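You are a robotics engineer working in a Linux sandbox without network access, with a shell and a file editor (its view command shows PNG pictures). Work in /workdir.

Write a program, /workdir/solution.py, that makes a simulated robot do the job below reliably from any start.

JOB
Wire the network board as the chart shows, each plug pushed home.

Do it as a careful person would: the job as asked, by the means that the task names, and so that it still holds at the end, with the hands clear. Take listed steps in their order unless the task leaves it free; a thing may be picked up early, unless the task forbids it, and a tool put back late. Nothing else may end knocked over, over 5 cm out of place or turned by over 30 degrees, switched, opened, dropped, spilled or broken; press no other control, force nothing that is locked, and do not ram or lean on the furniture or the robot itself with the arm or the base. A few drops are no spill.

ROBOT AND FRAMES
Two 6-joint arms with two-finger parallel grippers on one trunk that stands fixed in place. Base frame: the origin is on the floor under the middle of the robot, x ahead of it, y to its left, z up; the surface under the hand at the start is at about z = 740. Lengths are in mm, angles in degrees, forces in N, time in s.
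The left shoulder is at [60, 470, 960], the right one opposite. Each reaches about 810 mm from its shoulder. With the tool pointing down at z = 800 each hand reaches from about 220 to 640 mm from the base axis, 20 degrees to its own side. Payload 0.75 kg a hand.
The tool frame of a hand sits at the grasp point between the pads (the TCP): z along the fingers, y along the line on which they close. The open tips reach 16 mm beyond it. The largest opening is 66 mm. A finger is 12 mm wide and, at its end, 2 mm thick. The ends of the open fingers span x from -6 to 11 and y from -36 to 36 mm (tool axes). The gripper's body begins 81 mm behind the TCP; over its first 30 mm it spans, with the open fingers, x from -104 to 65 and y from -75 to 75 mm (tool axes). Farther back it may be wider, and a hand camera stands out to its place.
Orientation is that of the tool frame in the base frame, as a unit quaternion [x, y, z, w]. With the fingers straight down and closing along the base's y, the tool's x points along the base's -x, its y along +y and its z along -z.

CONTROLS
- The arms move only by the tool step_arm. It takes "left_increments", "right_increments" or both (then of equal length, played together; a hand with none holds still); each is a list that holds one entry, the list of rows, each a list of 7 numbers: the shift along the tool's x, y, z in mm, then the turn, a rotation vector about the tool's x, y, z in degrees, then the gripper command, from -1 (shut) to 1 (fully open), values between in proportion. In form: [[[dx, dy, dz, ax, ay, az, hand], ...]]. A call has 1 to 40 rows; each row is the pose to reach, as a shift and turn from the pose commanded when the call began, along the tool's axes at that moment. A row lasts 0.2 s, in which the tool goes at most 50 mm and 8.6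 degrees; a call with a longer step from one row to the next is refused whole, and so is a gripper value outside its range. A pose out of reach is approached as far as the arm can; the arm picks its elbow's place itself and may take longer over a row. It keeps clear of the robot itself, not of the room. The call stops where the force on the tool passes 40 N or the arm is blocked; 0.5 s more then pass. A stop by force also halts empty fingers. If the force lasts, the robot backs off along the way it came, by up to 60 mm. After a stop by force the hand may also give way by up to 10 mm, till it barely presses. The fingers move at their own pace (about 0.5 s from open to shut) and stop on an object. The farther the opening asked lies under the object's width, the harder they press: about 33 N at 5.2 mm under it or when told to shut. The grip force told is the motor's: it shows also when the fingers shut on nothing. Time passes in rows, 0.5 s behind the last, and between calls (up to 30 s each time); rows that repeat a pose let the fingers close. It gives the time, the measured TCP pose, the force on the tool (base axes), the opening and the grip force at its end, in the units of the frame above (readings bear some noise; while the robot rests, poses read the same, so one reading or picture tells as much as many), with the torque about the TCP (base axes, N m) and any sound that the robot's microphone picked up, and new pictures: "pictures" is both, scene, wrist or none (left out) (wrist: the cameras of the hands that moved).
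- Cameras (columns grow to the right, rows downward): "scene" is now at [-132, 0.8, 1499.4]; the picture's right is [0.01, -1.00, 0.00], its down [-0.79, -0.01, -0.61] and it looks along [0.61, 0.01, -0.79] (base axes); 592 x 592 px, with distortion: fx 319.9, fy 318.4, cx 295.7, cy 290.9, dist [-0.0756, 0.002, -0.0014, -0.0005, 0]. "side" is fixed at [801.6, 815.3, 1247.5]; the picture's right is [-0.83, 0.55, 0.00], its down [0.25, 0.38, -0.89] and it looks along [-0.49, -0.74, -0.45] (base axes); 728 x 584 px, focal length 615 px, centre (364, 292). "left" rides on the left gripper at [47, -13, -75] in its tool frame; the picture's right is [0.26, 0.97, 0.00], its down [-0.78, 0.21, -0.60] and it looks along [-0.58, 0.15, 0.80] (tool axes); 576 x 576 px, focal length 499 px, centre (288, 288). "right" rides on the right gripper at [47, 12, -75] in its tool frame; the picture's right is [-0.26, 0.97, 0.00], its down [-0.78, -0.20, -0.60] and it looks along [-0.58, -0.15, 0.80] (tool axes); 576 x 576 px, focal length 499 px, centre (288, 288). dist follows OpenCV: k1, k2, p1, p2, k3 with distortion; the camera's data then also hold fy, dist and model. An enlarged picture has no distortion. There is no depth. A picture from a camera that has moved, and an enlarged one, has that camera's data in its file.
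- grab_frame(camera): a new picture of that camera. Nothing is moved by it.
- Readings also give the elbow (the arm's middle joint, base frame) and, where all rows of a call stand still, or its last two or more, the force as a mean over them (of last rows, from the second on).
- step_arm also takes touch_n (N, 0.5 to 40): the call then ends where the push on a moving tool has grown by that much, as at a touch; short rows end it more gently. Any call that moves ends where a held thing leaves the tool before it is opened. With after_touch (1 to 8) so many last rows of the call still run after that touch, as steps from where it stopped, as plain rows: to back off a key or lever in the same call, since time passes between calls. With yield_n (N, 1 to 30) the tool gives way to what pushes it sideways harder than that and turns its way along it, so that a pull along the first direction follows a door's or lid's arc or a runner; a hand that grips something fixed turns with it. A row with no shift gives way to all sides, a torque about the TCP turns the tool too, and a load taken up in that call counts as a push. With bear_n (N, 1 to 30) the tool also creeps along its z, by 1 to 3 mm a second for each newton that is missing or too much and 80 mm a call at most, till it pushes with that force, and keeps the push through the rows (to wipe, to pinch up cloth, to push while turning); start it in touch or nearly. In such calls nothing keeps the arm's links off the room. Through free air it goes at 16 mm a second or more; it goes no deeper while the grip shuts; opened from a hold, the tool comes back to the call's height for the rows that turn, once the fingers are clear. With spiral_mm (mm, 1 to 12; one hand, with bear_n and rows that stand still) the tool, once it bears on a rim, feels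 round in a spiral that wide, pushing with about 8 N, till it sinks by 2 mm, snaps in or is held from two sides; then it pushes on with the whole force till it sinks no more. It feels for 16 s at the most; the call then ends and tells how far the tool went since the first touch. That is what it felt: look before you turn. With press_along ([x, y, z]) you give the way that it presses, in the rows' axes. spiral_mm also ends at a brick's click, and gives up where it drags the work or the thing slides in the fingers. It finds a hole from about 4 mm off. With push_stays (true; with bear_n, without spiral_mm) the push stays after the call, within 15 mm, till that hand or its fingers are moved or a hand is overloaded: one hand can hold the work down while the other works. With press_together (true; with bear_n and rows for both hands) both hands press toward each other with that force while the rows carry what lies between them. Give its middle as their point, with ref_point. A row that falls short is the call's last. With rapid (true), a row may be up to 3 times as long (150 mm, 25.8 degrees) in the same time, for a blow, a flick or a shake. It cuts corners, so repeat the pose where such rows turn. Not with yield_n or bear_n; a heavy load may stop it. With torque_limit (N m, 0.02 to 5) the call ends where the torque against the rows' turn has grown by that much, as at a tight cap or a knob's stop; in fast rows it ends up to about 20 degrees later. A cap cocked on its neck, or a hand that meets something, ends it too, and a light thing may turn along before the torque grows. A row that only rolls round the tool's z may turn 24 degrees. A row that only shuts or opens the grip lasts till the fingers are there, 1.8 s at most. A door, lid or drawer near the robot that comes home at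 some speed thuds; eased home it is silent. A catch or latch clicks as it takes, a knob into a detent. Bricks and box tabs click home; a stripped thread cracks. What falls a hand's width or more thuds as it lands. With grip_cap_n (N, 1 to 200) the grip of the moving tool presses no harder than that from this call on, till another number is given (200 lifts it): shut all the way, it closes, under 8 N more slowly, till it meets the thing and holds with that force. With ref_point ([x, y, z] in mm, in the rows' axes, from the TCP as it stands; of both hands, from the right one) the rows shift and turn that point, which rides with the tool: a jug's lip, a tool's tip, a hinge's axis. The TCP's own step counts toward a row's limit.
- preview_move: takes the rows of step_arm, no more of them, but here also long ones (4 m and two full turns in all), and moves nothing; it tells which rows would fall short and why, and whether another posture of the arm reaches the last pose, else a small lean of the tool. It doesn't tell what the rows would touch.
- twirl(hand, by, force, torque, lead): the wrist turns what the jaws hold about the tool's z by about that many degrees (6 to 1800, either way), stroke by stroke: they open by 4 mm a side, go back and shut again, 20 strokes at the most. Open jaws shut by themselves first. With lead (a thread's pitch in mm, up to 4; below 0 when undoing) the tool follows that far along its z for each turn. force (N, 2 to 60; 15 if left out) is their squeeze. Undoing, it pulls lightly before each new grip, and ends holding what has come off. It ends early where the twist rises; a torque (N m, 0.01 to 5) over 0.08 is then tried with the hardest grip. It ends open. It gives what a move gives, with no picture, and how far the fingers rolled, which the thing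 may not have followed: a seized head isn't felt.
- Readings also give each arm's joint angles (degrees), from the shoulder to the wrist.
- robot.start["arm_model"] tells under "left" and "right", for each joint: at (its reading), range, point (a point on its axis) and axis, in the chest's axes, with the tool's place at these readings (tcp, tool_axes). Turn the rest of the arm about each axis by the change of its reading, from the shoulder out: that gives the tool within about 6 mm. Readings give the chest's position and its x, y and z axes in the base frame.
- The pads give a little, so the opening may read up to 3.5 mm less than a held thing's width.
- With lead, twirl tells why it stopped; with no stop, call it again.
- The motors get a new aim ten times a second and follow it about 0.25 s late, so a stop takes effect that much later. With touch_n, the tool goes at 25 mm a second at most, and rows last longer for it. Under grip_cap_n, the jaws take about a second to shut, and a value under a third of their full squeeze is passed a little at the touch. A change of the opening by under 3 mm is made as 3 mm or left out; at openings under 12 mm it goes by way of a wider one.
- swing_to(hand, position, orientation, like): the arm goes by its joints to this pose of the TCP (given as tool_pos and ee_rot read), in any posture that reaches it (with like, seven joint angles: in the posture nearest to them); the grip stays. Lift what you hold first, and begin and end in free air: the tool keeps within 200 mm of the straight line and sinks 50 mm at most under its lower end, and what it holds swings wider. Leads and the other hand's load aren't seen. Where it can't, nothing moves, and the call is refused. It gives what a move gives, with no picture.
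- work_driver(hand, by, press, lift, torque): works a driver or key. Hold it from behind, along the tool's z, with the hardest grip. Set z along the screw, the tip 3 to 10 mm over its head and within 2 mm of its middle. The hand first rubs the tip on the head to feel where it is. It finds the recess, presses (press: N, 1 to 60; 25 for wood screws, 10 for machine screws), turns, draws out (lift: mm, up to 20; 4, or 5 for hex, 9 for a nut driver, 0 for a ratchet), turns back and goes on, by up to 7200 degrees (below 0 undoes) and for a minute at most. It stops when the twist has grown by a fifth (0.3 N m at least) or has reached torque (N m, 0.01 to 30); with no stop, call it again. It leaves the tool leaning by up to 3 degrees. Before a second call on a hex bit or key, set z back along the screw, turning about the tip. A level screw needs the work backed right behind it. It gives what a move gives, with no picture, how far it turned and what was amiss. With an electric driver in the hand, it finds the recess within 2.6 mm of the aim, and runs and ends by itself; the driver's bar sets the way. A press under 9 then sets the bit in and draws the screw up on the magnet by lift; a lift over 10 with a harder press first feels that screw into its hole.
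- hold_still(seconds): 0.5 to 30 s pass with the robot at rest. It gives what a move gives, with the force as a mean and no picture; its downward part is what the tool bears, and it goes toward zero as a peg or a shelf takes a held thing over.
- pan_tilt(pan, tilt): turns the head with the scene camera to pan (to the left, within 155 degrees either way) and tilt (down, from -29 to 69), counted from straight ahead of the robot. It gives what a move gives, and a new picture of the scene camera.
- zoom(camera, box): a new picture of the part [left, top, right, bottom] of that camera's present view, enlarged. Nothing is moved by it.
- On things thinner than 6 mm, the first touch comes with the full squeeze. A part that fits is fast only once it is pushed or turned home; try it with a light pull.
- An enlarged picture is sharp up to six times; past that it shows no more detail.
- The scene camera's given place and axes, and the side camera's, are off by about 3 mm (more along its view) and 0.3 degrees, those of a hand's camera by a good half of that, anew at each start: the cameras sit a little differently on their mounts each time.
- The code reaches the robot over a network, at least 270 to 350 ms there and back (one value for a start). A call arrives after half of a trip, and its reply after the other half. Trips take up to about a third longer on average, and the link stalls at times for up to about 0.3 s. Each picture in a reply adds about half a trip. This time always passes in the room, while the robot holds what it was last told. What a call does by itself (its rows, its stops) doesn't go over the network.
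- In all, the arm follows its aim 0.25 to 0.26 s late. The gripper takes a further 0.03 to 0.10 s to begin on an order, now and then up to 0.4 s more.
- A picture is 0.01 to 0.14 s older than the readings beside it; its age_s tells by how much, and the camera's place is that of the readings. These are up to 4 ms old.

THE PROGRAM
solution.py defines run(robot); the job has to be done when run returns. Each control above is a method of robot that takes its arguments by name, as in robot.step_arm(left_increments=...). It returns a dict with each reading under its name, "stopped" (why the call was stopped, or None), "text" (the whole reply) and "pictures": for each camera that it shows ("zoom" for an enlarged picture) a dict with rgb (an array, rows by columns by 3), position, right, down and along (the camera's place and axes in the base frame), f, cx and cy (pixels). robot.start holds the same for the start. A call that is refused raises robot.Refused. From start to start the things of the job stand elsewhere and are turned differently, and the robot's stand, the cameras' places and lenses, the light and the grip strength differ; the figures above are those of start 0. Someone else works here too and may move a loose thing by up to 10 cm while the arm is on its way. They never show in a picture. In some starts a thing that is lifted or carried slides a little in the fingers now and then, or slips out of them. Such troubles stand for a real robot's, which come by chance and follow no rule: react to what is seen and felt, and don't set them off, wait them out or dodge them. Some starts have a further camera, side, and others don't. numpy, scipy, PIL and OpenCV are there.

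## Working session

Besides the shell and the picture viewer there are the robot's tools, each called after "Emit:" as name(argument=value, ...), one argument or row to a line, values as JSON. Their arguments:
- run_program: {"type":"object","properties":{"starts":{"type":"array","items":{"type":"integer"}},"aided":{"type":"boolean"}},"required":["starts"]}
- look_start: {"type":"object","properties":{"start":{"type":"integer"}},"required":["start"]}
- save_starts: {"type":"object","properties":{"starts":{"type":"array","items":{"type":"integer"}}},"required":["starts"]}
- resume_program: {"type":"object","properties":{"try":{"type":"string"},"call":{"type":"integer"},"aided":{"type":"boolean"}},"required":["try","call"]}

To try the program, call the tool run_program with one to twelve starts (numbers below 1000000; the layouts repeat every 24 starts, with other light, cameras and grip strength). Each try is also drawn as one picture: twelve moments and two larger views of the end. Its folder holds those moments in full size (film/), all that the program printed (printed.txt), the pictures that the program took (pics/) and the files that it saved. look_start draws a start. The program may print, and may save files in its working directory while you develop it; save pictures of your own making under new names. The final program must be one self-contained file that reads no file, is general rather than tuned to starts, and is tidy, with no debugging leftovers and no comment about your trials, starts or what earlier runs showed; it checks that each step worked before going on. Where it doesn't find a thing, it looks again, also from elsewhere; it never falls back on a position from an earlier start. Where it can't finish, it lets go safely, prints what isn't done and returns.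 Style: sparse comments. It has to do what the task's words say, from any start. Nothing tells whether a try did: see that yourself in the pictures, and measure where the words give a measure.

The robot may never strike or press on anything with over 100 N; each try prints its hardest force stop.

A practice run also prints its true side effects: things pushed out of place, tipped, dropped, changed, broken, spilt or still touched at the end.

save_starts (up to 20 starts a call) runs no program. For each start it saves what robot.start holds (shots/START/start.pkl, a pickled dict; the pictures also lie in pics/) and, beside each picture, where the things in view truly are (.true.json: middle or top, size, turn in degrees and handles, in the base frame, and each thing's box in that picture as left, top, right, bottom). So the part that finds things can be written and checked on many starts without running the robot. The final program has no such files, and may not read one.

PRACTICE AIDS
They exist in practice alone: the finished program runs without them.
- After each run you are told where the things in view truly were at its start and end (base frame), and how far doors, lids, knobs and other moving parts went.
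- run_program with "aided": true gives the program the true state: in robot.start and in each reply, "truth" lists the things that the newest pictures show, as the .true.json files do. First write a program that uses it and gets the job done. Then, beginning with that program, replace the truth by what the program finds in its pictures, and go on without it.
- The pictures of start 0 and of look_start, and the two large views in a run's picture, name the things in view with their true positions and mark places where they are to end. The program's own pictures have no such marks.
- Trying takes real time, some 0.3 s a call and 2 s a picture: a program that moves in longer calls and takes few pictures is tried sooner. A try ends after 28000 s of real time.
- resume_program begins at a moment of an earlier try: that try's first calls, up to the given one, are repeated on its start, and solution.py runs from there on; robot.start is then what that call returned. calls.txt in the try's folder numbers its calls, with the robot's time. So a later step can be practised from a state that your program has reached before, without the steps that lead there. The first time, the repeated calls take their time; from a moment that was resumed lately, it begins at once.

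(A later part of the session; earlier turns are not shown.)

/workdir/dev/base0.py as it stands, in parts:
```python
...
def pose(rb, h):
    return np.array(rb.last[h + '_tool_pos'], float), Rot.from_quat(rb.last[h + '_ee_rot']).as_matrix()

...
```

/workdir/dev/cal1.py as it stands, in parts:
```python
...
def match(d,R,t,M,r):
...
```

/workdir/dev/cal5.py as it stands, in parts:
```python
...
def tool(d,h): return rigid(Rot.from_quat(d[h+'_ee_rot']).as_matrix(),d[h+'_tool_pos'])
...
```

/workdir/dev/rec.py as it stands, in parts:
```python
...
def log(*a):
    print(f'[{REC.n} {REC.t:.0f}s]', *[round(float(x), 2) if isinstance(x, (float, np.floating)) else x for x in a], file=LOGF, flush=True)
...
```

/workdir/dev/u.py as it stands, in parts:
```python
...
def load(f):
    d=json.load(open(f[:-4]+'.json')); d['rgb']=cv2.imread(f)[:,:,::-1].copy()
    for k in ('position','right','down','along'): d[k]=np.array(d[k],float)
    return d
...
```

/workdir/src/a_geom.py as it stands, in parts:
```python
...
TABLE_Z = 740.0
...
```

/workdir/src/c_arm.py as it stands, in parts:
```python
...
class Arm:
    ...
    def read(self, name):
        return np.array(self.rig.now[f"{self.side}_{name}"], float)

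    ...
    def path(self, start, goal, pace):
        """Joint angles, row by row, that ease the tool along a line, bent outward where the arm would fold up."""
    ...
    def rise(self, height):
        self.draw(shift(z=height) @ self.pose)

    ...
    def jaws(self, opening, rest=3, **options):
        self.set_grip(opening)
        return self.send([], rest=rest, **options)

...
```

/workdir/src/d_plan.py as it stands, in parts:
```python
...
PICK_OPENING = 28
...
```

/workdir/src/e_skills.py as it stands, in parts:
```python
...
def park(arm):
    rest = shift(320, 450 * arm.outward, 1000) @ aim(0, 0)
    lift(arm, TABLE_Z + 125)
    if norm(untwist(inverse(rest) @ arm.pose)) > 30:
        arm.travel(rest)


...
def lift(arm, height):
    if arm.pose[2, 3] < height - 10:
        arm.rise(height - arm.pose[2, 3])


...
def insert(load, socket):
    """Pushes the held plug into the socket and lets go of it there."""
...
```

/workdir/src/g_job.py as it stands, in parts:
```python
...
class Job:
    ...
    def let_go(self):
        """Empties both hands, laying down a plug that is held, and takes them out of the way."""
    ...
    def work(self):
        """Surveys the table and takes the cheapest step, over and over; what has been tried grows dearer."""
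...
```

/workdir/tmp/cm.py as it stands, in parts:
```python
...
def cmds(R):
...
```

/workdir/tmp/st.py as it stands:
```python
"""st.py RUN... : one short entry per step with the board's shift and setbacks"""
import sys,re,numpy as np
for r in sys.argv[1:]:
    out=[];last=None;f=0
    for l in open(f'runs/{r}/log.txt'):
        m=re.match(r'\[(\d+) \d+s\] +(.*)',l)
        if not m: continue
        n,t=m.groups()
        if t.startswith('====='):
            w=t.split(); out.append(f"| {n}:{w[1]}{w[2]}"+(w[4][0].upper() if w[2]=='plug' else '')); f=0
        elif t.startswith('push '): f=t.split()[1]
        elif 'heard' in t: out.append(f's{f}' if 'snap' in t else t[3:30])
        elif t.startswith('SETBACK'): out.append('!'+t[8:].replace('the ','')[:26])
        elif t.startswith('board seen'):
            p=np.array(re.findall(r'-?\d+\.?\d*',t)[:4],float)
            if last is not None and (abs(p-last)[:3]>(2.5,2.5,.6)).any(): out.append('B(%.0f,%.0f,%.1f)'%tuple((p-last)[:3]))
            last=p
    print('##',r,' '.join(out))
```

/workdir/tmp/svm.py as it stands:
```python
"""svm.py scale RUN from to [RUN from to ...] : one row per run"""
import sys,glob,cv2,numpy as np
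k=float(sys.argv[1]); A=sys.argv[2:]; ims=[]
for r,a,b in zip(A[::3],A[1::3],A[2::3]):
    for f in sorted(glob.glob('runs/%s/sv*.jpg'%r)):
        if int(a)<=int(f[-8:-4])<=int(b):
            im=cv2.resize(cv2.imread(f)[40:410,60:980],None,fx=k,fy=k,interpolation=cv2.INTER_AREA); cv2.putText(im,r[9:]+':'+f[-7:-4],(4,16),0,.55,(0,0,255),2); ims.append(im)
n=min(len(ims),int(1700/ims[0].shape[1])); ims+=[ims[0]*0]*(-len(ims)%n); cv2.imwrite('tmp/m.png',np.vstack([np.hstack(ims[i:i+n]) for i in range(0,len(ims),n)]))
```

View /workdir/tmp/m.png

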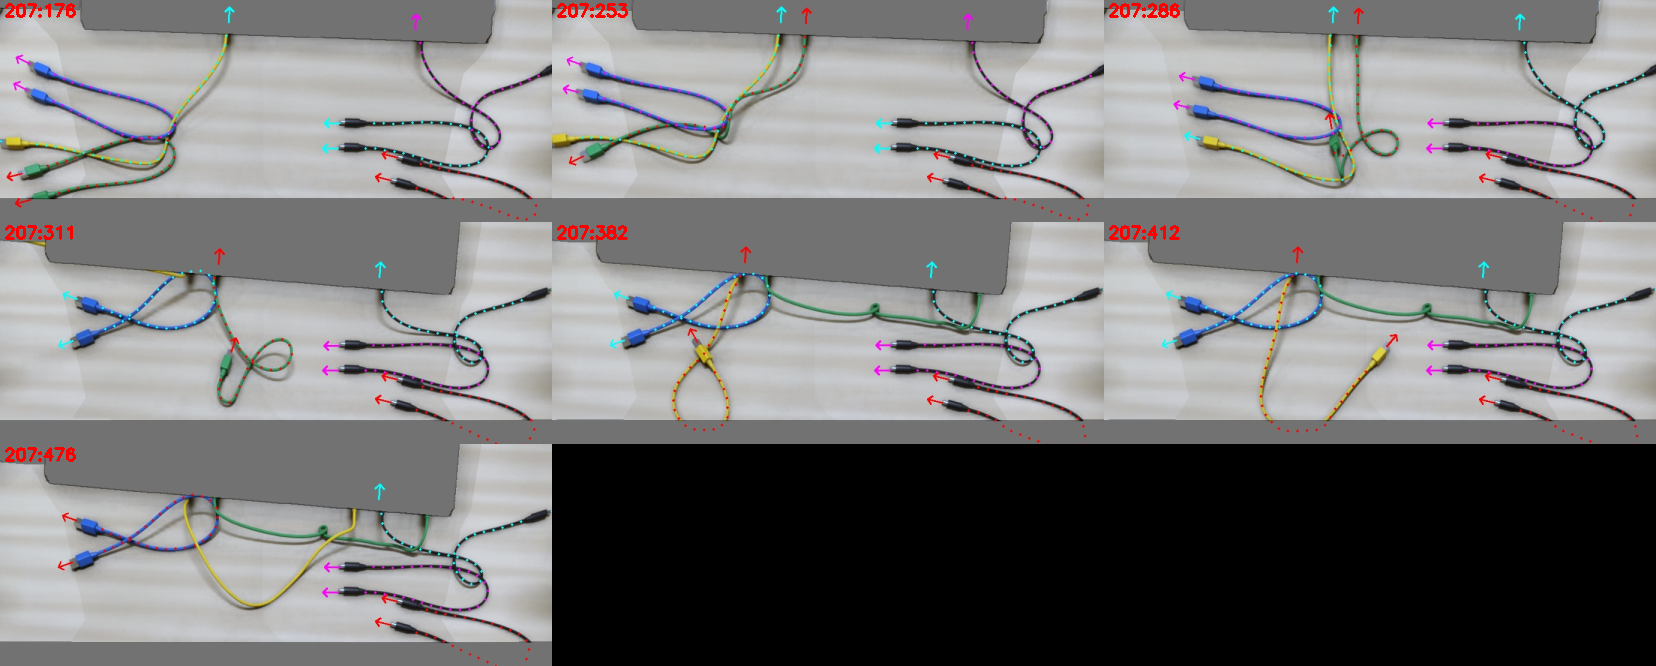

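```bash
cd /workdir && cat > tmp/fz.py <<'E'
"""fz.py RUN from to: calls with position, lag, force, opening"""
import sys
sys.path.insert(0,'tmp')
from cm import *
R,f,t=sys.argv[1:4]; C=cmds('runs/'+R)
for n in range(int(f),int(t)+1):
    if n not in C: continue
    name,kw,r,c=C[n]; ss=[s for s in c if s+'_increments' in kw or kw.get('hand')==s]
    for s in ss:
        T=tool(r,s); p=T[:3,3]; print(n,s[0],name[:4],len(kw.get(s+'_increments',[[]])[0]),p.round().astype(int),'z',T[:3,2].round(1),'lag',(c[s][:3,3]-p).round().astype(int),'F',np.round(r[s+'_force']).astype(int),'o%.0f'%r[s+'_opening'])
E
python tmp/fz.py 029_start207 289 331; tmp/rg 029_start207 286 311 "" 140; cat tmp/cm.py
```

```text
289 l step 5 [324 246 756] z [ 0.1  0.5 -0.9] lag [-2  7 -5] F [ 0 -1  3] o28
290 l step 4 [324 246 756] z [ 0.1  0.5 -0.9] lag [-2  6 -5] F [ 0 -2  4] o12
291 l step 4 [325 244 793] z [ 0.1  0.5 -0.9] lag [-2 -2  5] F [ 2 -2 -4] o12
292 l step 3 [324 244 806] z [ 0.1  0.5 -0.9] lag [ 0 -3  5] F [ 2 -1 -5] o12
293 l step 3 [324 244 827] z [ 0.1  0.5 -0.9] lag [ 1 -3  5] F [ 1  0 -3] o12
294 l step 5 [319 219 827] z [ 0.1  0.5 -0.9] lag [-1 -3 -2] F [-3  4  0] o12
295 l step 3 [313 184 829] z [ 0.2  0.5 -0.9] lag [-2 -3 -3] F [-3  6  1] o12
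296 l step 2 [307 158 830] z [ 0.2  0.5 -0.9] lag [-1 -3 -3] F [-3  5  0] o12
297 l step 2 [302 131 831] z [ 0.2  0.5 -0.9] lag [-1 -3 -2] F [-2  6  0] o12
298 l step 3 [297 101 832] z [ 0.2  0.4 -0.9] lag [-3 -3 -2] F [-3  6  0] o12
299 l step 7 [294  82 810] z [ 0.2  0.4 -0.9] lag [-4  2 -6] F [ 1 -1  2] o12
300 l step 2 [294  81 784] z [ 0.2  0.4 -0.9] lag [-3  2 -6] F [ 0 -1  3] o12
301 l step 2 [293  82 771] z [ 0.2  0.4 -0.9] lag [-1  3 -4] F [0 0 0] o12
302 l step 4 [293  81 761] z [ 0.2  0.4 -0.9] lag [ 1  1 -4] F [-2  5  2] o12
303 l step 3 [294  81 760] z [ 0.2  0.4 -0.9] lag [ 1  1 -3] F [-2  4  1] o28
304 l step 7 [294  83 816] z [ 0.2  0.4 -0.9] lag [ 3 -3  9] F [ 0  1 -4] o28
305 l step 6 [294  85 858] z [ 0.2  0.4 -0.9] lag [ 2 -3  9] F [ 0 -1 -3] o28
306 l step 34 [328 441 994] z [ 0. -0. -1.] lag [-1 10  8] F [ 10 -10  -8] o28
312 r step 37 [295  65 796] z [ 0.5 -0.  -0.9] lag [1 2 0] F [-2 -8  1] o36
313 r step 7 [315  67 779] z [ 0.5 -0.  -0.9] lag [ 0  0 -3] F [-1 -3  2] o28
314 r step 3 [321  60 771] z [ 0.4  0.  -0.9] lag [-1  3 11] F [ 3 11 -3] o28
315 r step 3 [320  66 768] z [ 0.4  0.  -0.9] lag [-5  5  0] F [ -3 -10   1] o28
316 r step 2 [321  66 764] z [ 0.4  0.  -0.9] lag [-4  3 -2] F [-3 -7  2] o28
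317 r step 4 [321  66 764] z [ 0.4  0.  -0.9] lag [-4  3 -2] F [-2 -4  2] o12
318 r step 4 [324  57 793] z [ 0.4  0.  -0.9] lag [ 2  1 11] F [ 3 11 -4] o12
319 r step 3 [325  54 806] z [ 0.4  0.  -0.9] lag [ 2  2 11] F [ 3 11 -3] o12
320 r step 3 [326  49 825] z [ 0.4 -0.  -0.9] lag [ 2  5 17] F [ 0 -1 -4] o12
321 r step 1 [327  49 829] z [ 0.4 -0.  -0.9] lag [-1  6 17] F [ 0  0 -4] o12
322 r step 13 [335  23 839] z [ 0.2  0.1 -1. ] lag [ 1  1 10] F [ 4  8 -2] o12
323 r step 6 [342   1 856] z [ 0.1  0.2 -1. ] lag [1 1 8] F [ 5  9 -1] o12
324 r step 6 [349 -23 871] z [-0.1  0.3 -1. ] lag [1 0 8] F [ 5  7 -1] o12
325 r step 7 [355 -45 887] z [-0.1  0.4 -0.9] lag [2 0 6] F [ 6  6 -2] o12
326 r step 9 [358 -54 893] z [-0.1  0.5 -0.9] lag [ 2 -1  6] F [ 3  3 -2] o12
327 l step 16 [375 207 962] z [ 0.6 -0.5 -0.6] lag [-2 -3 -6] F [ 1 -1  2] o36
328 l swin 0 [361 158 947] z [ 0.6 -0.6 -0.5] lag [-2 -3  3] F [ 0 -1  2] o36
329 l step 19 [321   9 878] z [ 0.3 -0.9 -0. ] lag [ 1 -4  8] F [-2  3  3] o36
330 l step 8 [334 -16 887] z [ 0.3 -0.9 -0. ] lag [ 0 -5  9] F [-2  4  3] o28
331 l step 5 [337 -29 888] z [ 0.3 -0.9  0. ] lag [ 0 -5 10] F [-2  3  2] o28
[286] board seen [517 -34.68 -2.35] 0.67 [508.18 -36.93 -2.04]
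[286] proud (34.668564, 4)
[286] survey [4, 5, 10] [] blu c0 421,268,75 374,277,75 | yel c10 #4 322,259,75 | gre c27 #5 323,56,10 | bla c-6 312,-146,90 354,-148,9
[286] ===== 9 tow 80 0 [325 271 75.] ['left', 30, 0, 0, 'right']
[286] rest at [296 105 747 70 0 0.]
[287] locate [0.92, 0.24, 0.29, 0.52, 0.27, 0.29] [0.75, 1.0, 0.78] 97 [1.4 -1.6 -1.2 4.3 -0.5 0.1]
[288] locate [0.75, 0.76, 0.71, 0.29, 0.35, 0.36, 0.32, 0.29, 0.26, 0.46, 0.41, 0.4, 0.27, 0.23, 0.26, 0.37, 0.22, 0.35] [0.79, 0.79, 0
[288] locate [0.56] [0.37, 0.84, 0] 261 [-0.3 0 0.3 0.2 -1.5 -0.5]
[290] shut 11.8 [-0.1 -0.3 -0.3 -0.1 0 0.1] [323 269.8 746.7 79.5 -1.7 0.8]
[292] locate [0.83] [1.0, 0.97, 0.45] 75 [0.1 0.2 0.3 -0.1 0.2 0 ]
[292] locate [0.76] [0.44, 0.97, 0.62] 74 [-0.6 0.1 0.4 0 2 0 ]
[311] board seen [483.27 26.33 -5.01] 0.66 [508.18 -36.93 -2.04]
[311] proud (31.344624, 4)
[311] survey [5, 10] [4] blu c19 423,290,70 369,297,110 | gre c14 #5 322,62,-19 | bla c-7 312,-146,90 353,-148,90 | bla c16 #10 440,-46
[311] ===== 11 plug in right -7.5 0 [333 58 -20.] [11, 5, 'right', 30, 8]
"""cm.py RUN side from to : command vs reading"""
import sys,pickle
sys.path.insert(0,'dev')
from lib import *
def cmds(R):
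    L=pickle.load(open(R+'/log.pkl','rb')); cmd={s:tool(L[0][3],s) for s in('left','right')}; out={}
    for n,name,kw,r in L[1:]:
        for s in cmd:
            if s+'_increments' in kw: cmd[s]=cmd[s]@twist(kw[s+'_increments'][0][-1][:6])
            if name=='swing_to' and kw['hand']==s: cmd[s]=rigid(Rot.from_quat(kw['orientation']).as_matrix(),kw['position'])
            if r.get('stopped') or 'out of reach' in r['text']: cmd[s]=tool(r,s)
        out[n]=(name,kw,r,dict(cmd))
    return out
if __name__=='__main__':
    a=sys.argv[1:]
    while a:
        R,s,f,t=a[:4]; a=a[4:]; C=cmds('runs/'+R); print(R)
        for n in range(int(f),int(t)+1):
            if n not in C: continue
            name,kw,r,c=C[n]
            if s+'_tool_pos' in r: print(n,name[:5],len(kw.get(s+'_increments',[[]])[0]),'read',ypr(tool(r,s))[:3],'cmd',ypr(c[s])[:3],'F',np.round(r[s+'_force']),'op',r[s+'_opening'],np.round(r[s+'_joint angles'],1)[JOINTS])
```

```bash
cd /workdir; python tmp/svm.py 0.6 029_start195 662 980 029_start203 512 835
```

```text
(no output)
```

View /workdir/tmp/m.png

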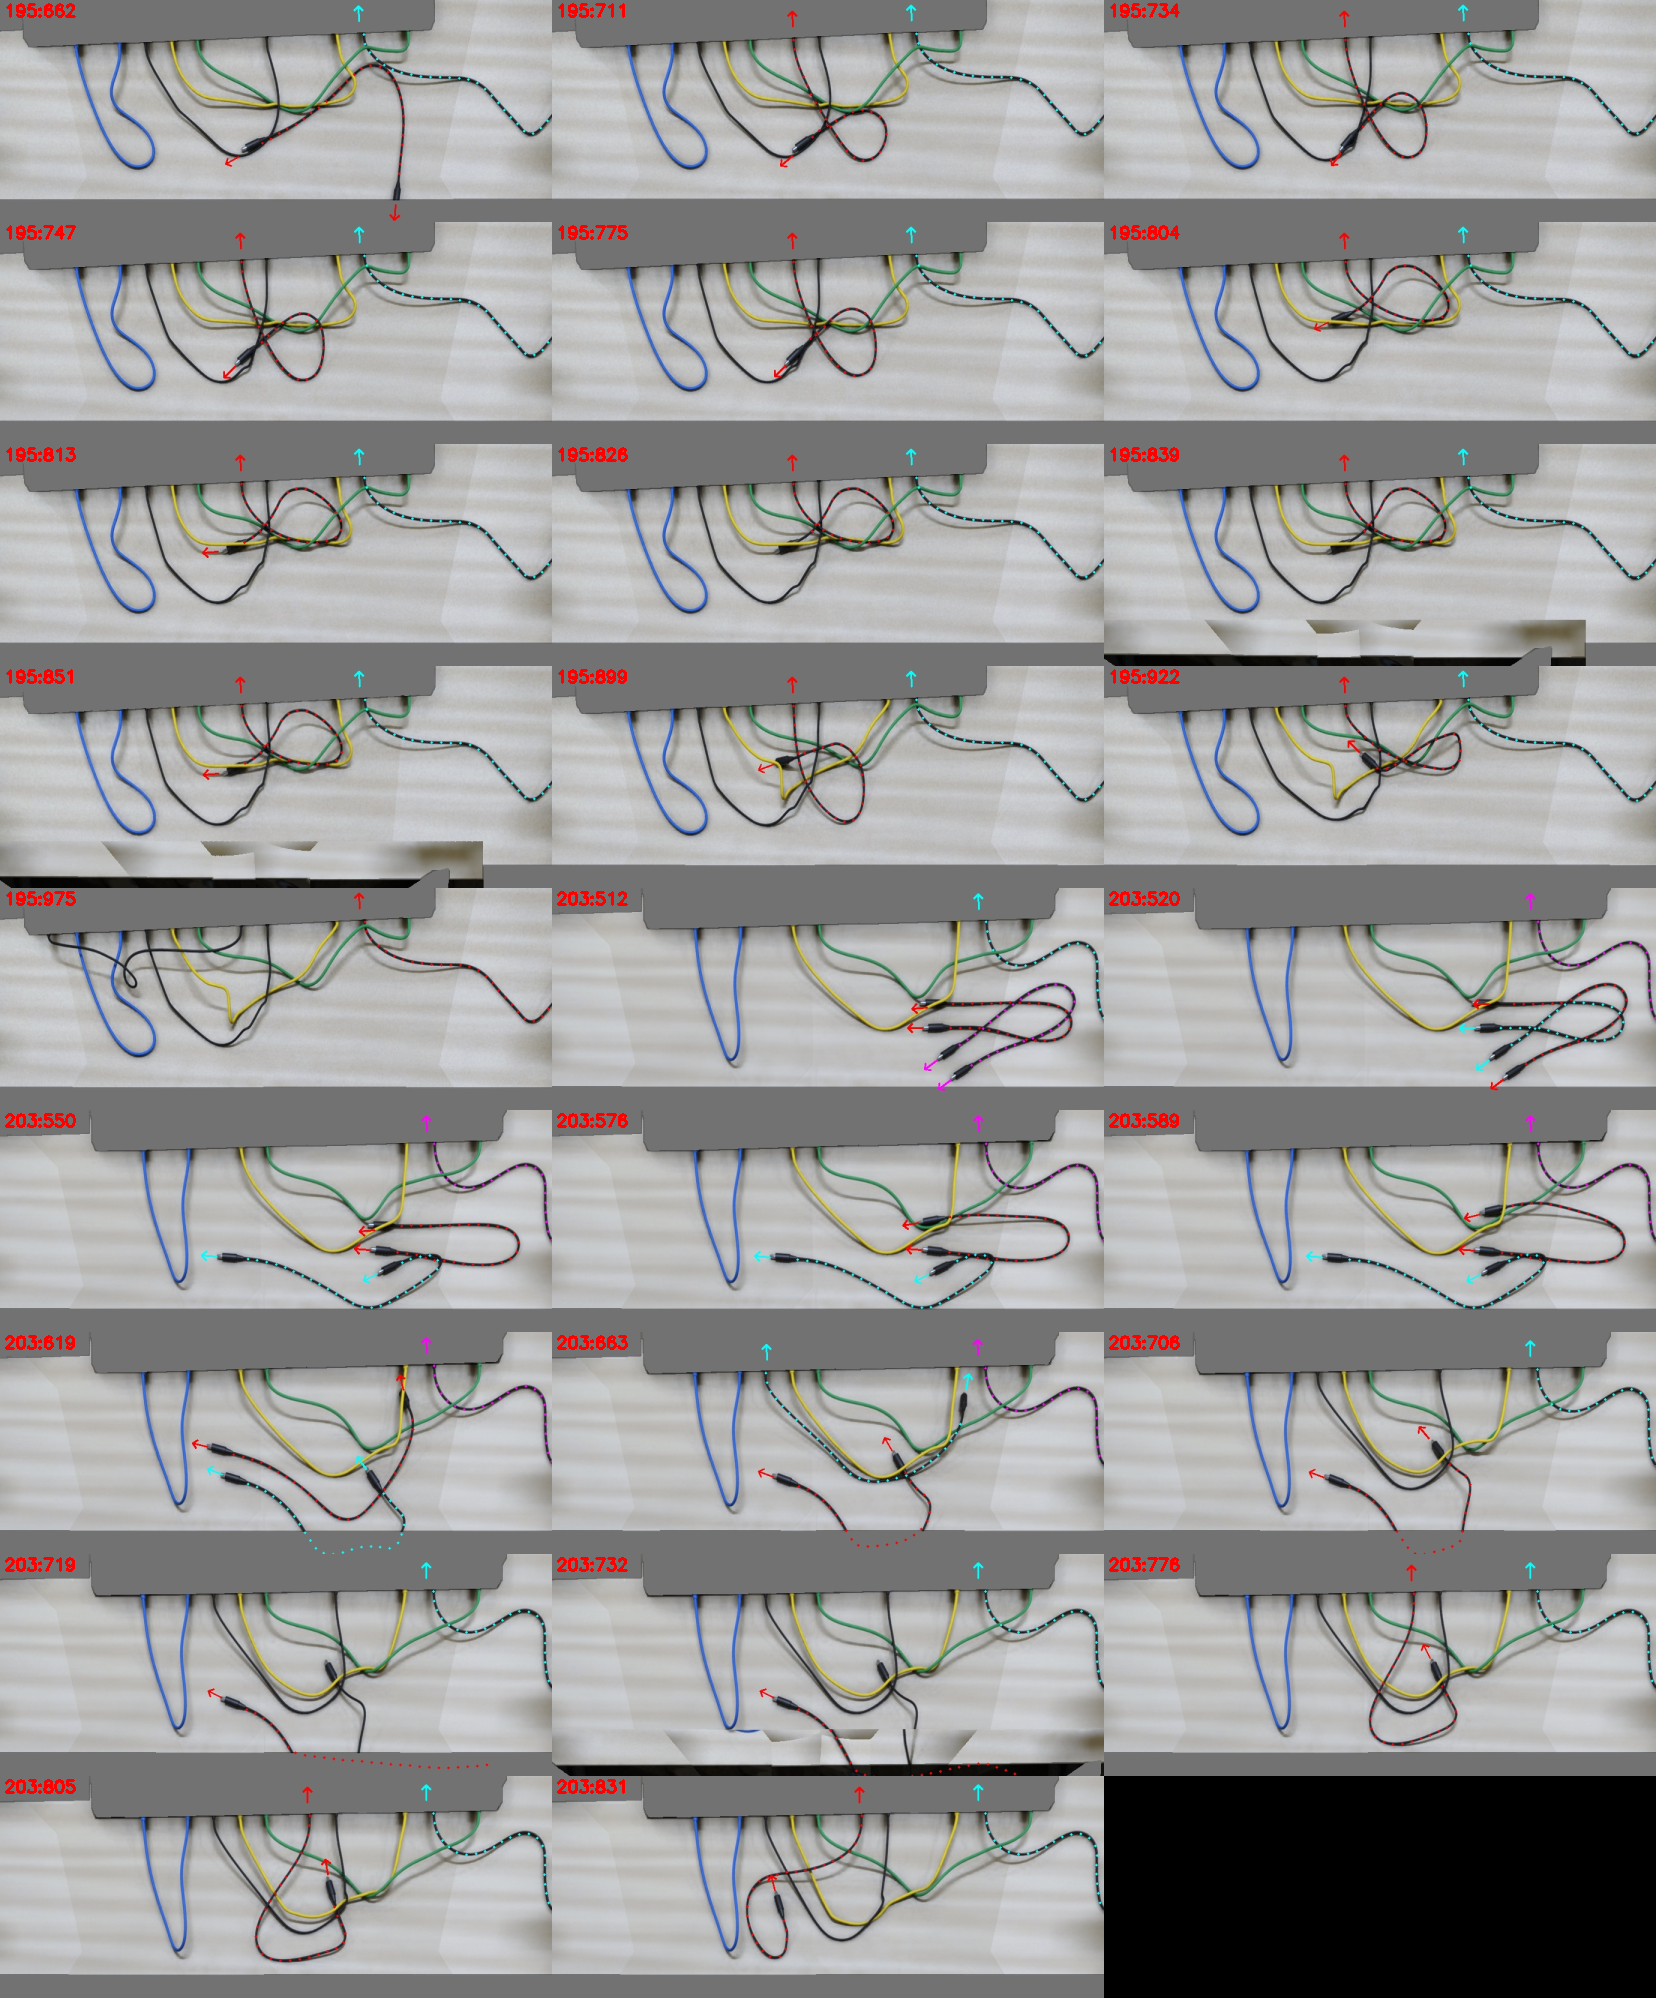

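```bash
cd /workdir && grep -h -E "cable seen|\] cable |missed the cable|not where it was seen|=====.*drag|draw to" runs/029_*/log.txt runs/028_*/log.txt | cut -c1-110; python tmp/fz.py 029_start195 735 742;  python tmp/fz.py 029_start203 577 584; python tmp/fz.py 029_start210 404 411; python tmp/svm.py 0.6 029_start210 162 710
```

```text
[715 1840s] ===== 0 drag -2 0 None ['left']
[716 1856s] cable seen 0.64 -2
[721 1866s] cable 1.7
[479 1234s] ===== 1 drag 1.0 0 [ 472. -139.  -80.] ['left']
[480 1257s] cable seen 0.74 -15
[485 1266s] cable 2.3
[626 1605s] cable 5.3
[734 1934s] ===== 0 drag -14.0 0 [312.  40. 145.] ['left']
[734 1934s] draw to [ 400.2 -169.8  750.   113.2    0.     0. ] 177 328
[735 1948s] cable seen 0.73 3
[739 1958s] cable 0.2
[739 1958s] SETBACK the fingers missed the cable
[758 2002s] cable 2.2
[775 2029s] ===== 0 drag -14.0 1 [327.  43. 135.] ['left']
[775 2029s] draw to [419.5 -48.7 750.  158.9   0.    0. ] 105 400
[776 2045s] cable seen 0.54 9
[781 2054s] cable 1.1
[899 2347s] ===== 0 drag -14.0 2 [398.  62. 110.] ['left']
[899 2347s] draw to [ 424.2 -148.6  750.   123.2    0.     0. ] 161 328
[900 2361s] cable seen 0.75 1
[905 2371s] cable 1.1
[221 646s] cable 3.0
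[636 1654s] cable 4.8
[513 1379s] SETBACK the plug is not where it was seen
[559 1492s] cable 2.9
[576 1520s] ===== 7 drag -14.0 0 [ 373. -180.  100.] ['right']
[576 1520s] draw to [ 424.6 -278.5  750.  -167.6    0.     0. ] 97 376
[577 1540s] cable seen 0.49 8
[581 1549s] cable 0.3
[581 1549s] SETBACK the fingers missed the cable
[805 2095s] ===== 0 drag -14.0 0 [ 386. -109.   10.] ['left']
[806 2110s] cable seen 0.49 0
[811 2120s] cable 1.4
[712 1969s] cable 1.1
[393 1080s] cable 3.1
[246 704s] cable 5.5
[403 1096s] ===== 11 drag 69.0 0 [255.  15. 140.] ['right']
[404 1113s] cable seen 0.8 15
[408 1122s] cable 0.0
[408 1122s] SETBACK the fingers missed the cable
[519 1408s] cable 11.9
[573 1581s] ===== 11 drag 81 1 None ['right']
[574 1598s] cable seen 0.84 0
[579 1608s] cable 1.8
[611 1683s] cable 11.9
[319 901s] cable 5.1
[428 1168s] ===== 11 drag 1.0 0 [404.  93.  90.] ['right']
[429 1191s] cable seen 0.83 0
[434 1201s] cable 2.0
[128 461s] cable 5.3
[364 970s] cable 12.0
[345 938s] cable 14.0
735 r step 22 [374 -87 800] z [ 0.1  0.1 -1. ] lag [-3 -4 -6] F [0 0 2] o56
736 r step 6 [373 -90 773] z [ 0.1  0.1 -1. ] lag [-3 -1 -4] F [-2 -3  1] o28
737 r step 14 [375 -87 760] z [ 0.2  0.1 -1. ] lag [0 0 0] F [ 0 -2  1] o28
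738 r step 4 [374 -86 761] z [ 0.2  0.1 -1. ] lag [ 0 -1  0] F [0 0 0] o0
739 r step 6 [363 -86 801] z [ 0.1  0.1 -1. ] lag [ 1 -1  6] F [ 4  5 -3] o0
740 r step 3 [363 -86 802] z [ 0.2  0.1 -1. ] lag [ 1 -1  6] F [ 4  5 -2] o28
741 r step 8 [360 -87 864] z [ 0.1  0.1 -1. ] lag [2 4 9] F [ 1  1 -3] o28
742 r step 18 [ 321 -442  997] z [ 0.   0.1 -1. ] lag [ 3 -1  8] F [ 1  1 -2] o28
577 r step 22 [ 382 -282  801] z [-0.   0.2 -1. ] lag [-4 -3 -8] F [1 0 2] o56
578 r step 7 [ 373 -285  771] z [-0.   0.2 -1. ] lag [-4 -2 -7] F [ 0 -1  1] o28
579 r step 14 [ 372 -285  757] z [-0.   0.2 -1. ] lag [0 0 0] F [0 0 2] o28
580 r step 4 [ 372 -285  757] z [-0.   0.2 -1. ] lag [0 0 0] F [0 0 0] o0
581 r step 6 [ 370 -294  800] z [-0.   0.2 -1. ] lag [ 2 -1  5] F [ 2  2 -4] o0
582 r step 3 [ 370 -294  800] z [-0.   0.2 -1. ] lag [ 2 -1  5] F [1 1 0] o28
583 r step 8 [ 367 -295  862] z [-0.   0.2 -1. ] lag [5 3 7] F [-1 -1 -4] o28
584 r step 18 [ 313 -452  999] z [-0.  0. -1.] lag [ 4 -1  5] F [ 0  0 -2] o28
404 r step 36 [296 -19 797] z [-0.1  0.1 -1. ] lag [-5  0 -6] F [1 0 2] o56
405 r step 6 [284 -27 771] z [-0.1  0.1 -1. ] lag [-5 -2 -5] F [0 0 2] o28
406 r step 15 [283 -28 756] z [-0.1  0.1 -1. ] lag [0 0 0] F [0 2 0] o28
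407 r step 4 [284 -28 756] z [-0.1  0.1 -1. ] lag [0 0 0] F [0 0 0] o0
408 r step 6 [289 -34 795] z [-0.1  0.1 -1. ] lag [ 3 -1  9] F [ 2  5 -3] o0
409 r step 3 [289 -34 795] z [-0.1  0.1 -1. ] lag [ 2 -1  9] F [0 0 0] o28
410 r step 8 [288 -36 858] z [-0.1  0.1 -1. ] lag [ 4  3 12] F [-1  0 -4] o28
411 r step 32 [ 316 -454  998] z [-0.  0. -1.] lag [ 5 -1  6] F [-1  1 -3] o28
```

View /workdir/tmp/m.png

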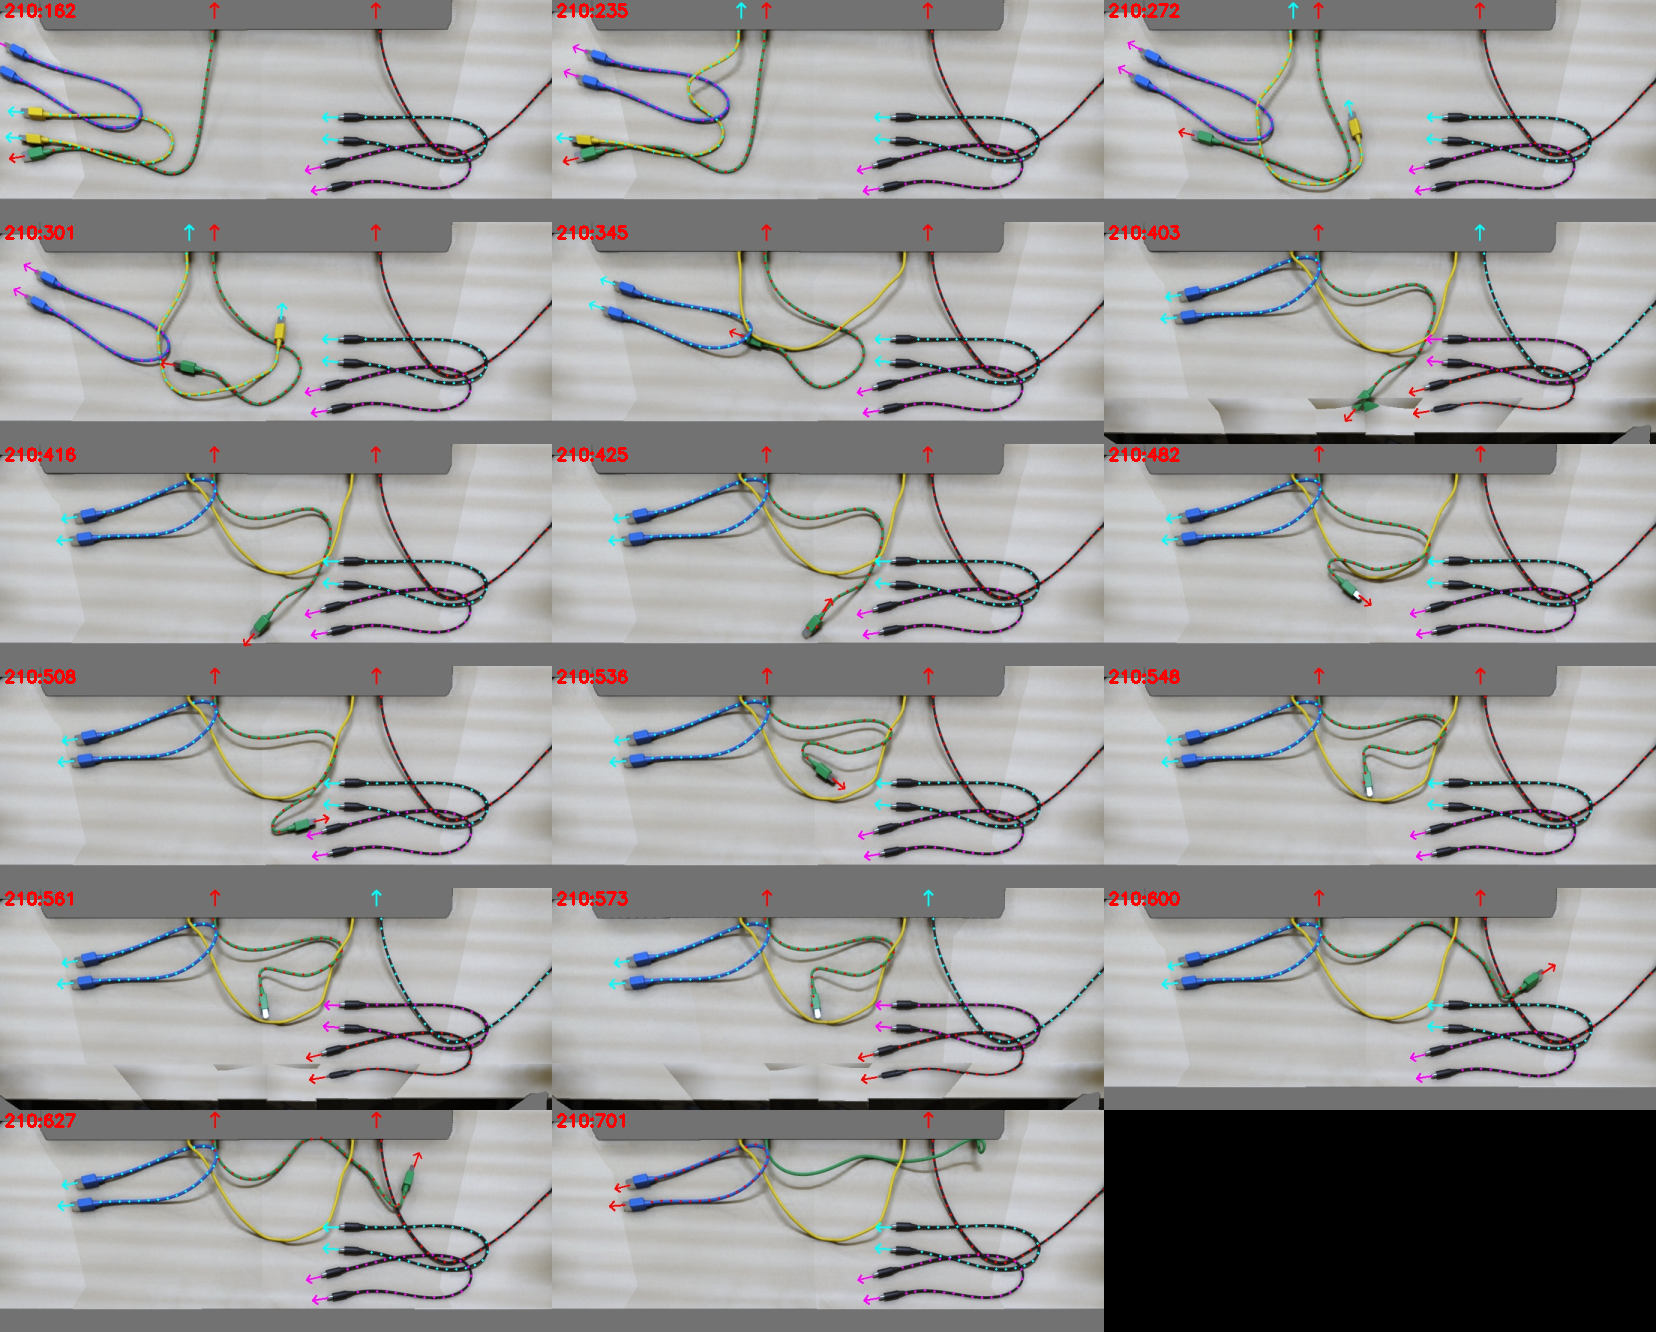

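```bash
cd /workdir && cat > tmp/v3.py <<'E'
import sys,re,glob,pickle,numpy as np,collections
H=collections.Counter()
for dr in sorted(glob.glob('runs/029_*')):
    L={n:r for n,name,kw,r in pickle.load(open(dr+'/log.pkl','rb'))}
    for l in open(dr+'/log.txt'):
        if '] brace' in l:
            r=L[int(re.match(r'\[(\d+)',l)[1])]; H[min(r['left_opening'],r['right_opening'])]+=1
print(sorted(H.items()))
for R,s,a,b in (('195','right',738,739),('203','right',580,581),('210','right',407,408),('195','right',779,790),('204','left',710,725)):
    L={n:r for n,name,kw,r in pickle.load(open('runs/029_start'+R+'/log.pkl','rb'))}
    print(R,[(min(L[n]['left_opening'],L[n]['right_opening']),max(L[n]['left_gripper_force'],L[n]['right_gripper_force'])) for n in range(a,b+1)])
E
python tmp/v3.py; grep -h "\] cable [0-9]" runs/02[3-8]_*/log.txt | awk '{print $4}' | sort -n | tr '\n' ' '
```

```text
[(0.0, 145)]
195 [(0.2, 32.9), (0.2, 33.2)]
203 [(0.3, 33.4), (0.3, 32.8)]
210 [(0.0, 28.4), (0.0, 27.9)]
195 [(1.1, 33.2), (1.1, 33.2), (1.1, 32.9), (1.1, 32.7), (1.1, 33.3), (1.1, 33.3), (1.1, 33.1), (1.1, 33.3), (1.1, 33.2), (1.1, 32.8), (1.1, 33.0), (1.1, 33.0)]
204 [(1.4, 33.5), (1.1, 33.4), (1.1, 32.8), (1.1, 33.6), (1.1, 33.1), (1.1, 32.5), (1.1, 33.5), (1.1, 33.0), (1.1, 33.3), (1.1, 33.0), (1.1, 32.9), (1.1, 33.3), (1.1, 32.7), (1.1, 32.8), (1.1, 33.3), (1.1, 33.0)]
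0.0 0.0 0.0 0.0 0.0 0.0 0.0 0.0 0.0 0.0 0.0 0.0 0.0 0.0 0.0 0.0 0.0 0.0 0.0 0.0 0.0 0.0 0.0 0.0 0.0 0.0 0.0 0.0 0.0 0.0 0.0 0.0 0.0 0.0 0.0 0.0 0.0 0.0 0.0 0.0 0.0 0.0 0.0 0.0 0.0 0.0 0.0 0.0 0.0 0.0 0.0 0.0 0.0 0.0 0.0 0.0 0.0 0.4 0.5 0.5 0.8 1.1 1.1 1.1 1.1 1.2 1.3 1.3 1.4 1.4 1.5 1.5 1.6 1.7 1.8 1.8 1.8 1.8 1.8 1.9 2.0 2.0 2.1 2.2 2.2 2.2 2.3 2.3 2.3 2.3 2.3 2.5 2.5 2.5 2.6 2.6 2.6 2.6 2.6 2.6 2.6 2.6 2.6 2.6 2.7 2.7 2.8 2.8 2.8 2.9 2.9 2.9 2.9 2.9 2.9 2.9 2.9 2.9 2.9 3.0 3.0 3.0 3.0 3.1 3.1 3.2 3.2 3.2 3.2 3.4 3.4 3.5 3.5 3.7 4.1 4.4 4.7 4.9 4.9 5.0 5.1 5.1 5.2 5.3 5.3 5.3 5.3 5.4 5.6 5.8 5.8 5.9 5.9 6.0 6.1 6.4 11.8 11.8 12.0 13.8 13.8 13.8 13.9 14.0 
```

```bash
cd /workdir; cat mkres.sh; cat dev/x2.py; cat build.sh; sed -n 300,308p runs/029_start207/calls.txt | cut -c1-200; grep -n "hooked\|snag" runs/027_start147/log.txt | cut -c1-140; python tmp/st.py 027_start147 | cut -c1-900
```

```text
#!/bin/bash
# mkres.sh RUN CALL : solution.py that resumes the job at that survey
cd /workdir; python - "$@" <<'P'
import sys,pickle
d=[d for n,t,d in pickle.load(open('runs/%s/notes.pkl'%sys.argv[1],'rb')) if t=='job' and n==int(sys.argv[2])][0]
open('tmp/resdata.py','w').write('\nRES = %r\n'%pickle.dumps(d))
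P
./build.sh tmp/resdata.py dev/res.py "${@:3}"


def take_cable(arm, tool):
    arm.set_grip(PICK_OPENING)
    log('target', ypr(tool), (tool @ FINGERTIP)[:3, 3])
    arm.travel(shift(z=100) @ tool, shift(z=25) @ tool, look=True, rest=1)
    feel_way(arm, shift(z=-12) @ tool)
    arm.send([], rest=1, look=True)
    log('down', (arm.pose @ FINGERTIP)[:3, 3], arm.read('force'))
    arm.jaws(0, rest=4, look=True)
    log('shut', (arm.pose @ FINGERTIP)[:3, 3], arm.read('force'), arm.read('opening'))
    arm.draw(arm.pose @ shift(z=-30), look=True, rest=1)
    raise ValueError('end')
#!/bin/bash
# build.sh [extra dev files]: src + extras + recorder
cd /workdir; cat src/*.py "$@" dev/rec.py > solution.py; python -c "import solution"
300 843.5 s step_arm
301 844.8 s step_arm
302 846.4 s step_arm
303 847.8 s step_arm
304 850.0 s step_arm
305 852.1 s step_arm
306 859.7 s step_arm
307 861.0 s pan_tilt
308 861.5 s zoom
275:[430 1092s] snag [ -3.94 -18.59   3.34] [-2.2  9.9 -4.2] [435.13 239.47 855.69]
382:[611 1525s] snag [ -5.33 -14.81   1.62] [-1.3  9.5 -1.7] [379.9  220.6  841.44]
392:[639 1581s] snag [ -8.78 -17.89   1.83] [-0.3 10.6 -1.7] [341.81 183.16 826.73]
## 027_start147 | 17:6plugR s12 | 62:0tow | 94:0plugL s8 | 138:7plugR s12 | 180:3tow | 206:3plugL s12 | 248:10plugR s8 | 295:8plugR s12 | 341:5plugL s12 | 416:4plugL !lead has caught on somethi B(-80,60,5.6) | 446:4drag | 480:4plugL !plug does not enter socket B(32,4,-5.8) | 580:4pull !fingers missed cable B(-0,7,0.0) | 596:4tow !lead has caught on somethi | 626:4drag !lead has caught on somethi B(-17,-8,3.1) | 653:4drag | 682:5look | 695:11drag | 736:5look | 749:5look | 761:11drag | 794:5look | 807:5look | 820:5look | 833:11drag !cable offers no free place | 838:11drag !cable is not where it was  | 848:11drag !cable is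 not where it was  | 858:11drag !cable is not where it was  | 868:11drag !cable is not where it was 
```

```bash
cd /workdir && cat dev/res.py && cat > mkat.sh <<'E'
#!/bin/bash
# mkat.sh RUN CALL extra.py : solution.py whose job stands at that call (state of the last survey, commands of that call)
cd /workdir; PYTHONPATH=$PYTHONPATH:tmp python - "$@" <<'P'
import sys,pickle
from cm import *
R,n='runs/'+sys.argv[1],int(sys.argv[2])
d=[d for k,t,d in pickle.load(open(R+'/notes.pkl','rb')) if t=='job' and k<=n][-1]
C=cmds(R); d['cmd']=[C[n][3][s] for s in('left','right')]
d['grip']=[[C[k][1][s+'_increments'][0][-1][6] for k in sorted(C) if k<=n and s+'_increments' in C[k][1]][-1] for s in('left','right')]
open('tmp/resdata.py','w').write('\nRES = %r\n'%pickle.dumps(d))
P
./build.sh tmp/resdata.py dev/res.py "${@:3}"
E
chmod +x mkat.sh
```

```text
def main(robot):
    d = [d for n, tag, d in pickle.load(open('/workdir/runs/%s/notes.pkl' % RES[0], 'rb')) if tag == 'job' and n == RES[1]][0] if isinstance(RES, tuple) else pickle.loads(RES)
    r = robot.hold_still(seconds=.5); robot.start = {**robot.start, **r, 'pictures': {s: robot.grab_frame(camera=s)['pictures'][s] for s in ('left', 'right')}}
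    job = Job(robot); g = job.rig; g.state, g.cover = d['state'], d['cover']
    for a, m, c, gr in zip(g.arms, d['mounts'], d['cmd'], d['grip']): a.mount, a.command, a.grip = m, c, gr
    job.snapped, job.entered, job.place, job.wire, job.ready = d['snapped'], d.get('entered', set(d['snapped'])), d['place'], d['wire'], set(g.arms)
    job.work(); job.let_go(); print(len(job.snapped & set(job.seated)), 'home')
```

```bash
cd /workdir && python - <<'E'
s=open('dev/res.py').read()
s=s.replace("    job.work(); job.let_go()","    if 'experiment' in globals(): return experiment(job)\n    job.work(); job.let_go()")
open('dev/res.py','w').write(s)
E
cat > dev/x3.py <<'E'


def experiment(job):
    arm = job.rig.left; R = job.rig.robot
    def shot():
        R.grab_frame(camera='left'); R.zoom(camera='scene', box=[130, 250, 330, 450]); log(arm.pose[:3, 3], arm.read('force'))
    R.zoom(camera='scene', box=[130, 250, 330, 450])
    arm.jaws(PICK_OPENING); shot()
    arm.rise(60); shot()
    lift(arm, TABLE_Z + 125); shot()
    arm.jaws(66); shot()
    park(arm); shot()
E
./mkat.sh 029_start207 302 dev/x3.py
```

```text
(no output)
```

Emit:
resume_program(
  try="029_start207",
  call=302,
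)

```text
start 207: the program ran to its end; ended at 869 s after 19 calls; force stops 0; side effects: nb yellow a is still touched; nb yellow lead is still touched; picture: runs/030_start207/film.png
truly, at the start (base frame, mm): network board middle [584.0, -40.0, 815.0], turned -92.0 degrees; blue network lead middle [388.0, 254.0, 745.0]; network plug middle [412.0, 384.0, 747.0], turned -44.0 degrees; network plug middle [450.0, 372.0, 747.0], turned 2.0 degrees; yellow network lead middle [342.0, 271.0, 746.0]; network plug middle [327.0, 403.0, 747.0], turned -25.0 degrees; network plug middle [367.0, 402.0, 747.0], turned 4.0 degrees; green network lead middle [297.0, 246.0, 750.0]; network plug middle [245.0, 368.0, 747.0], turned 44.0 degrees; network plug middle [283.0, 379.0, 747.0], turned 36.0 degrees; black power lead middle [335.0, -276.0, 743.0]; power plug middle [324.0, -146.0, 745.0], turned -2.0 degrees; power plug middle [364.0, -147.0, 745.0], turned -1.0 degrees; black power lead middle [243.0, -360.0, 743.0]; power plug middle [264.0, -231.0, 745.0], turned -15.0 degrees; power plug middle [302.0, -242.0, 745.0], turned -15.0 degrees
truly, at the end (base frame, mm): network board middle [544.0, 22.0, 815.0], turned -95.0 degrees; blue network lead middle [411.0, 173.0, 758.0]; network plug middle [370.0, 300.0, 748.0], turned -159.0 degrees; network plug middle [428.0, 290.0, 748.0], turned 160.0 degrees; yellow network lead middle [363.0, 271.0, 927.0]; network plug middle [288.0, 439.0, 1094.0], turned 49.0 degrees; network plug middle [473.0, 124.0, 775.0], turned 82.0 degrees; green network lead middle [337.0, 29.0, 760.0]; network plug middle [470.0, 82.0, 774.0], turned -95.0 degrees; network plug middle [329.0, 61.0, 749.0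], turned 162.0 degrees; black power lead middle [335.0, -276.0, 743.0]; power plug middle [324.0, -146.0, 745.0], turned -2.0 degrees; power plug middle [365.0, -147.0, 746.0], turned -1.0 degrees; black power lead middle [243.0, -360.0, 743.0]; power plug middle [264.0, -231.0, 745.0], turned -15.0 degrees; power plug middle [302.0, -242.0, 745.0], turned -15.0 degrees
```

```bash
cd /workdir; ls runs/030_start207/pics/*.png runs/030_start207/film; cat tmp/mp.py; python tmp/mp.py 0.55 5 $(ls runs/030_start207/pics/*.png | tail -11); cat runs/030_start207/log.txt
```

```text
runs/030_start207/pics/343_left.png
runs/030_start207/pics/344_right.png
runs/030_start207/pics/345_zoom.png
runs/030_start207/pics/347_left.png
runs/030_start207/pics/348_zoom.png
runs/030_start207/pics/350_left.png
runs/030_start207/pics/351_zoom.png
runs/030_start207/pics/353_left.png
runs/030_start207/pics/354_zoom.png
runs/030_start207/pics/356_left.png
runs/030_start207/pics/357_zoom.png
runs/030_start207/pics/360_left.png
runs/030_start207/pics/361_zoom.png

runs/030_start207/film:
00_0s.png
01_43s.png
02_61s.png
03_116s.png
04_179s.png
05_245s.png
06_308s.png
07_387s.png
08_479s.png
09_615s.png
10_741s.png
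11_869s.png
"""mp.py scale cols files... -> tmp/m.png"""
import sys,cv2,numpy as np
k=float(sys.argv[1]); n=int(sys.argv[2]); ims=[]
for f in sys.argv[3:]:
    im=cv2.imread(f); im=cv2.resize(im,None,fx=k,fy=k,interpolation=cv2.INTER_AREA) if not ims else cv2.resize(im,ims[0].shape[1::-1],interpolation=cv2.INTER_AREA)
    cv2.putText(im,f.split('/')[-1][:-4],(4,16),0,.5,(0,0,255),2); ims.append(im)
ims+=[ims[0]*0]*(-len(ims)%n); cv2.imwrite('tmp/m.png',np.vstack([np.hstack(ims[i:i+n]) for i in range(0,len(ims),n)]))
[7 850s] [290.91  88.33 762.44] [-3.5  7.   2.5]
[10 854s] [290.92  90.1  817.92] [ 0.4  0.4 -3.2]
[13 857s] [290.21  91.48 862.33] [-1.2  1.7 -3.5]
[16 859s] [290.71  90.4  862.98] [ 1.5 -3.8 -3.1]
[19 868s] [319.18 441.66 993.03] [ 11.6 -11.   -8.6]
[19 868s] real 74.86 cpu 1.2
```

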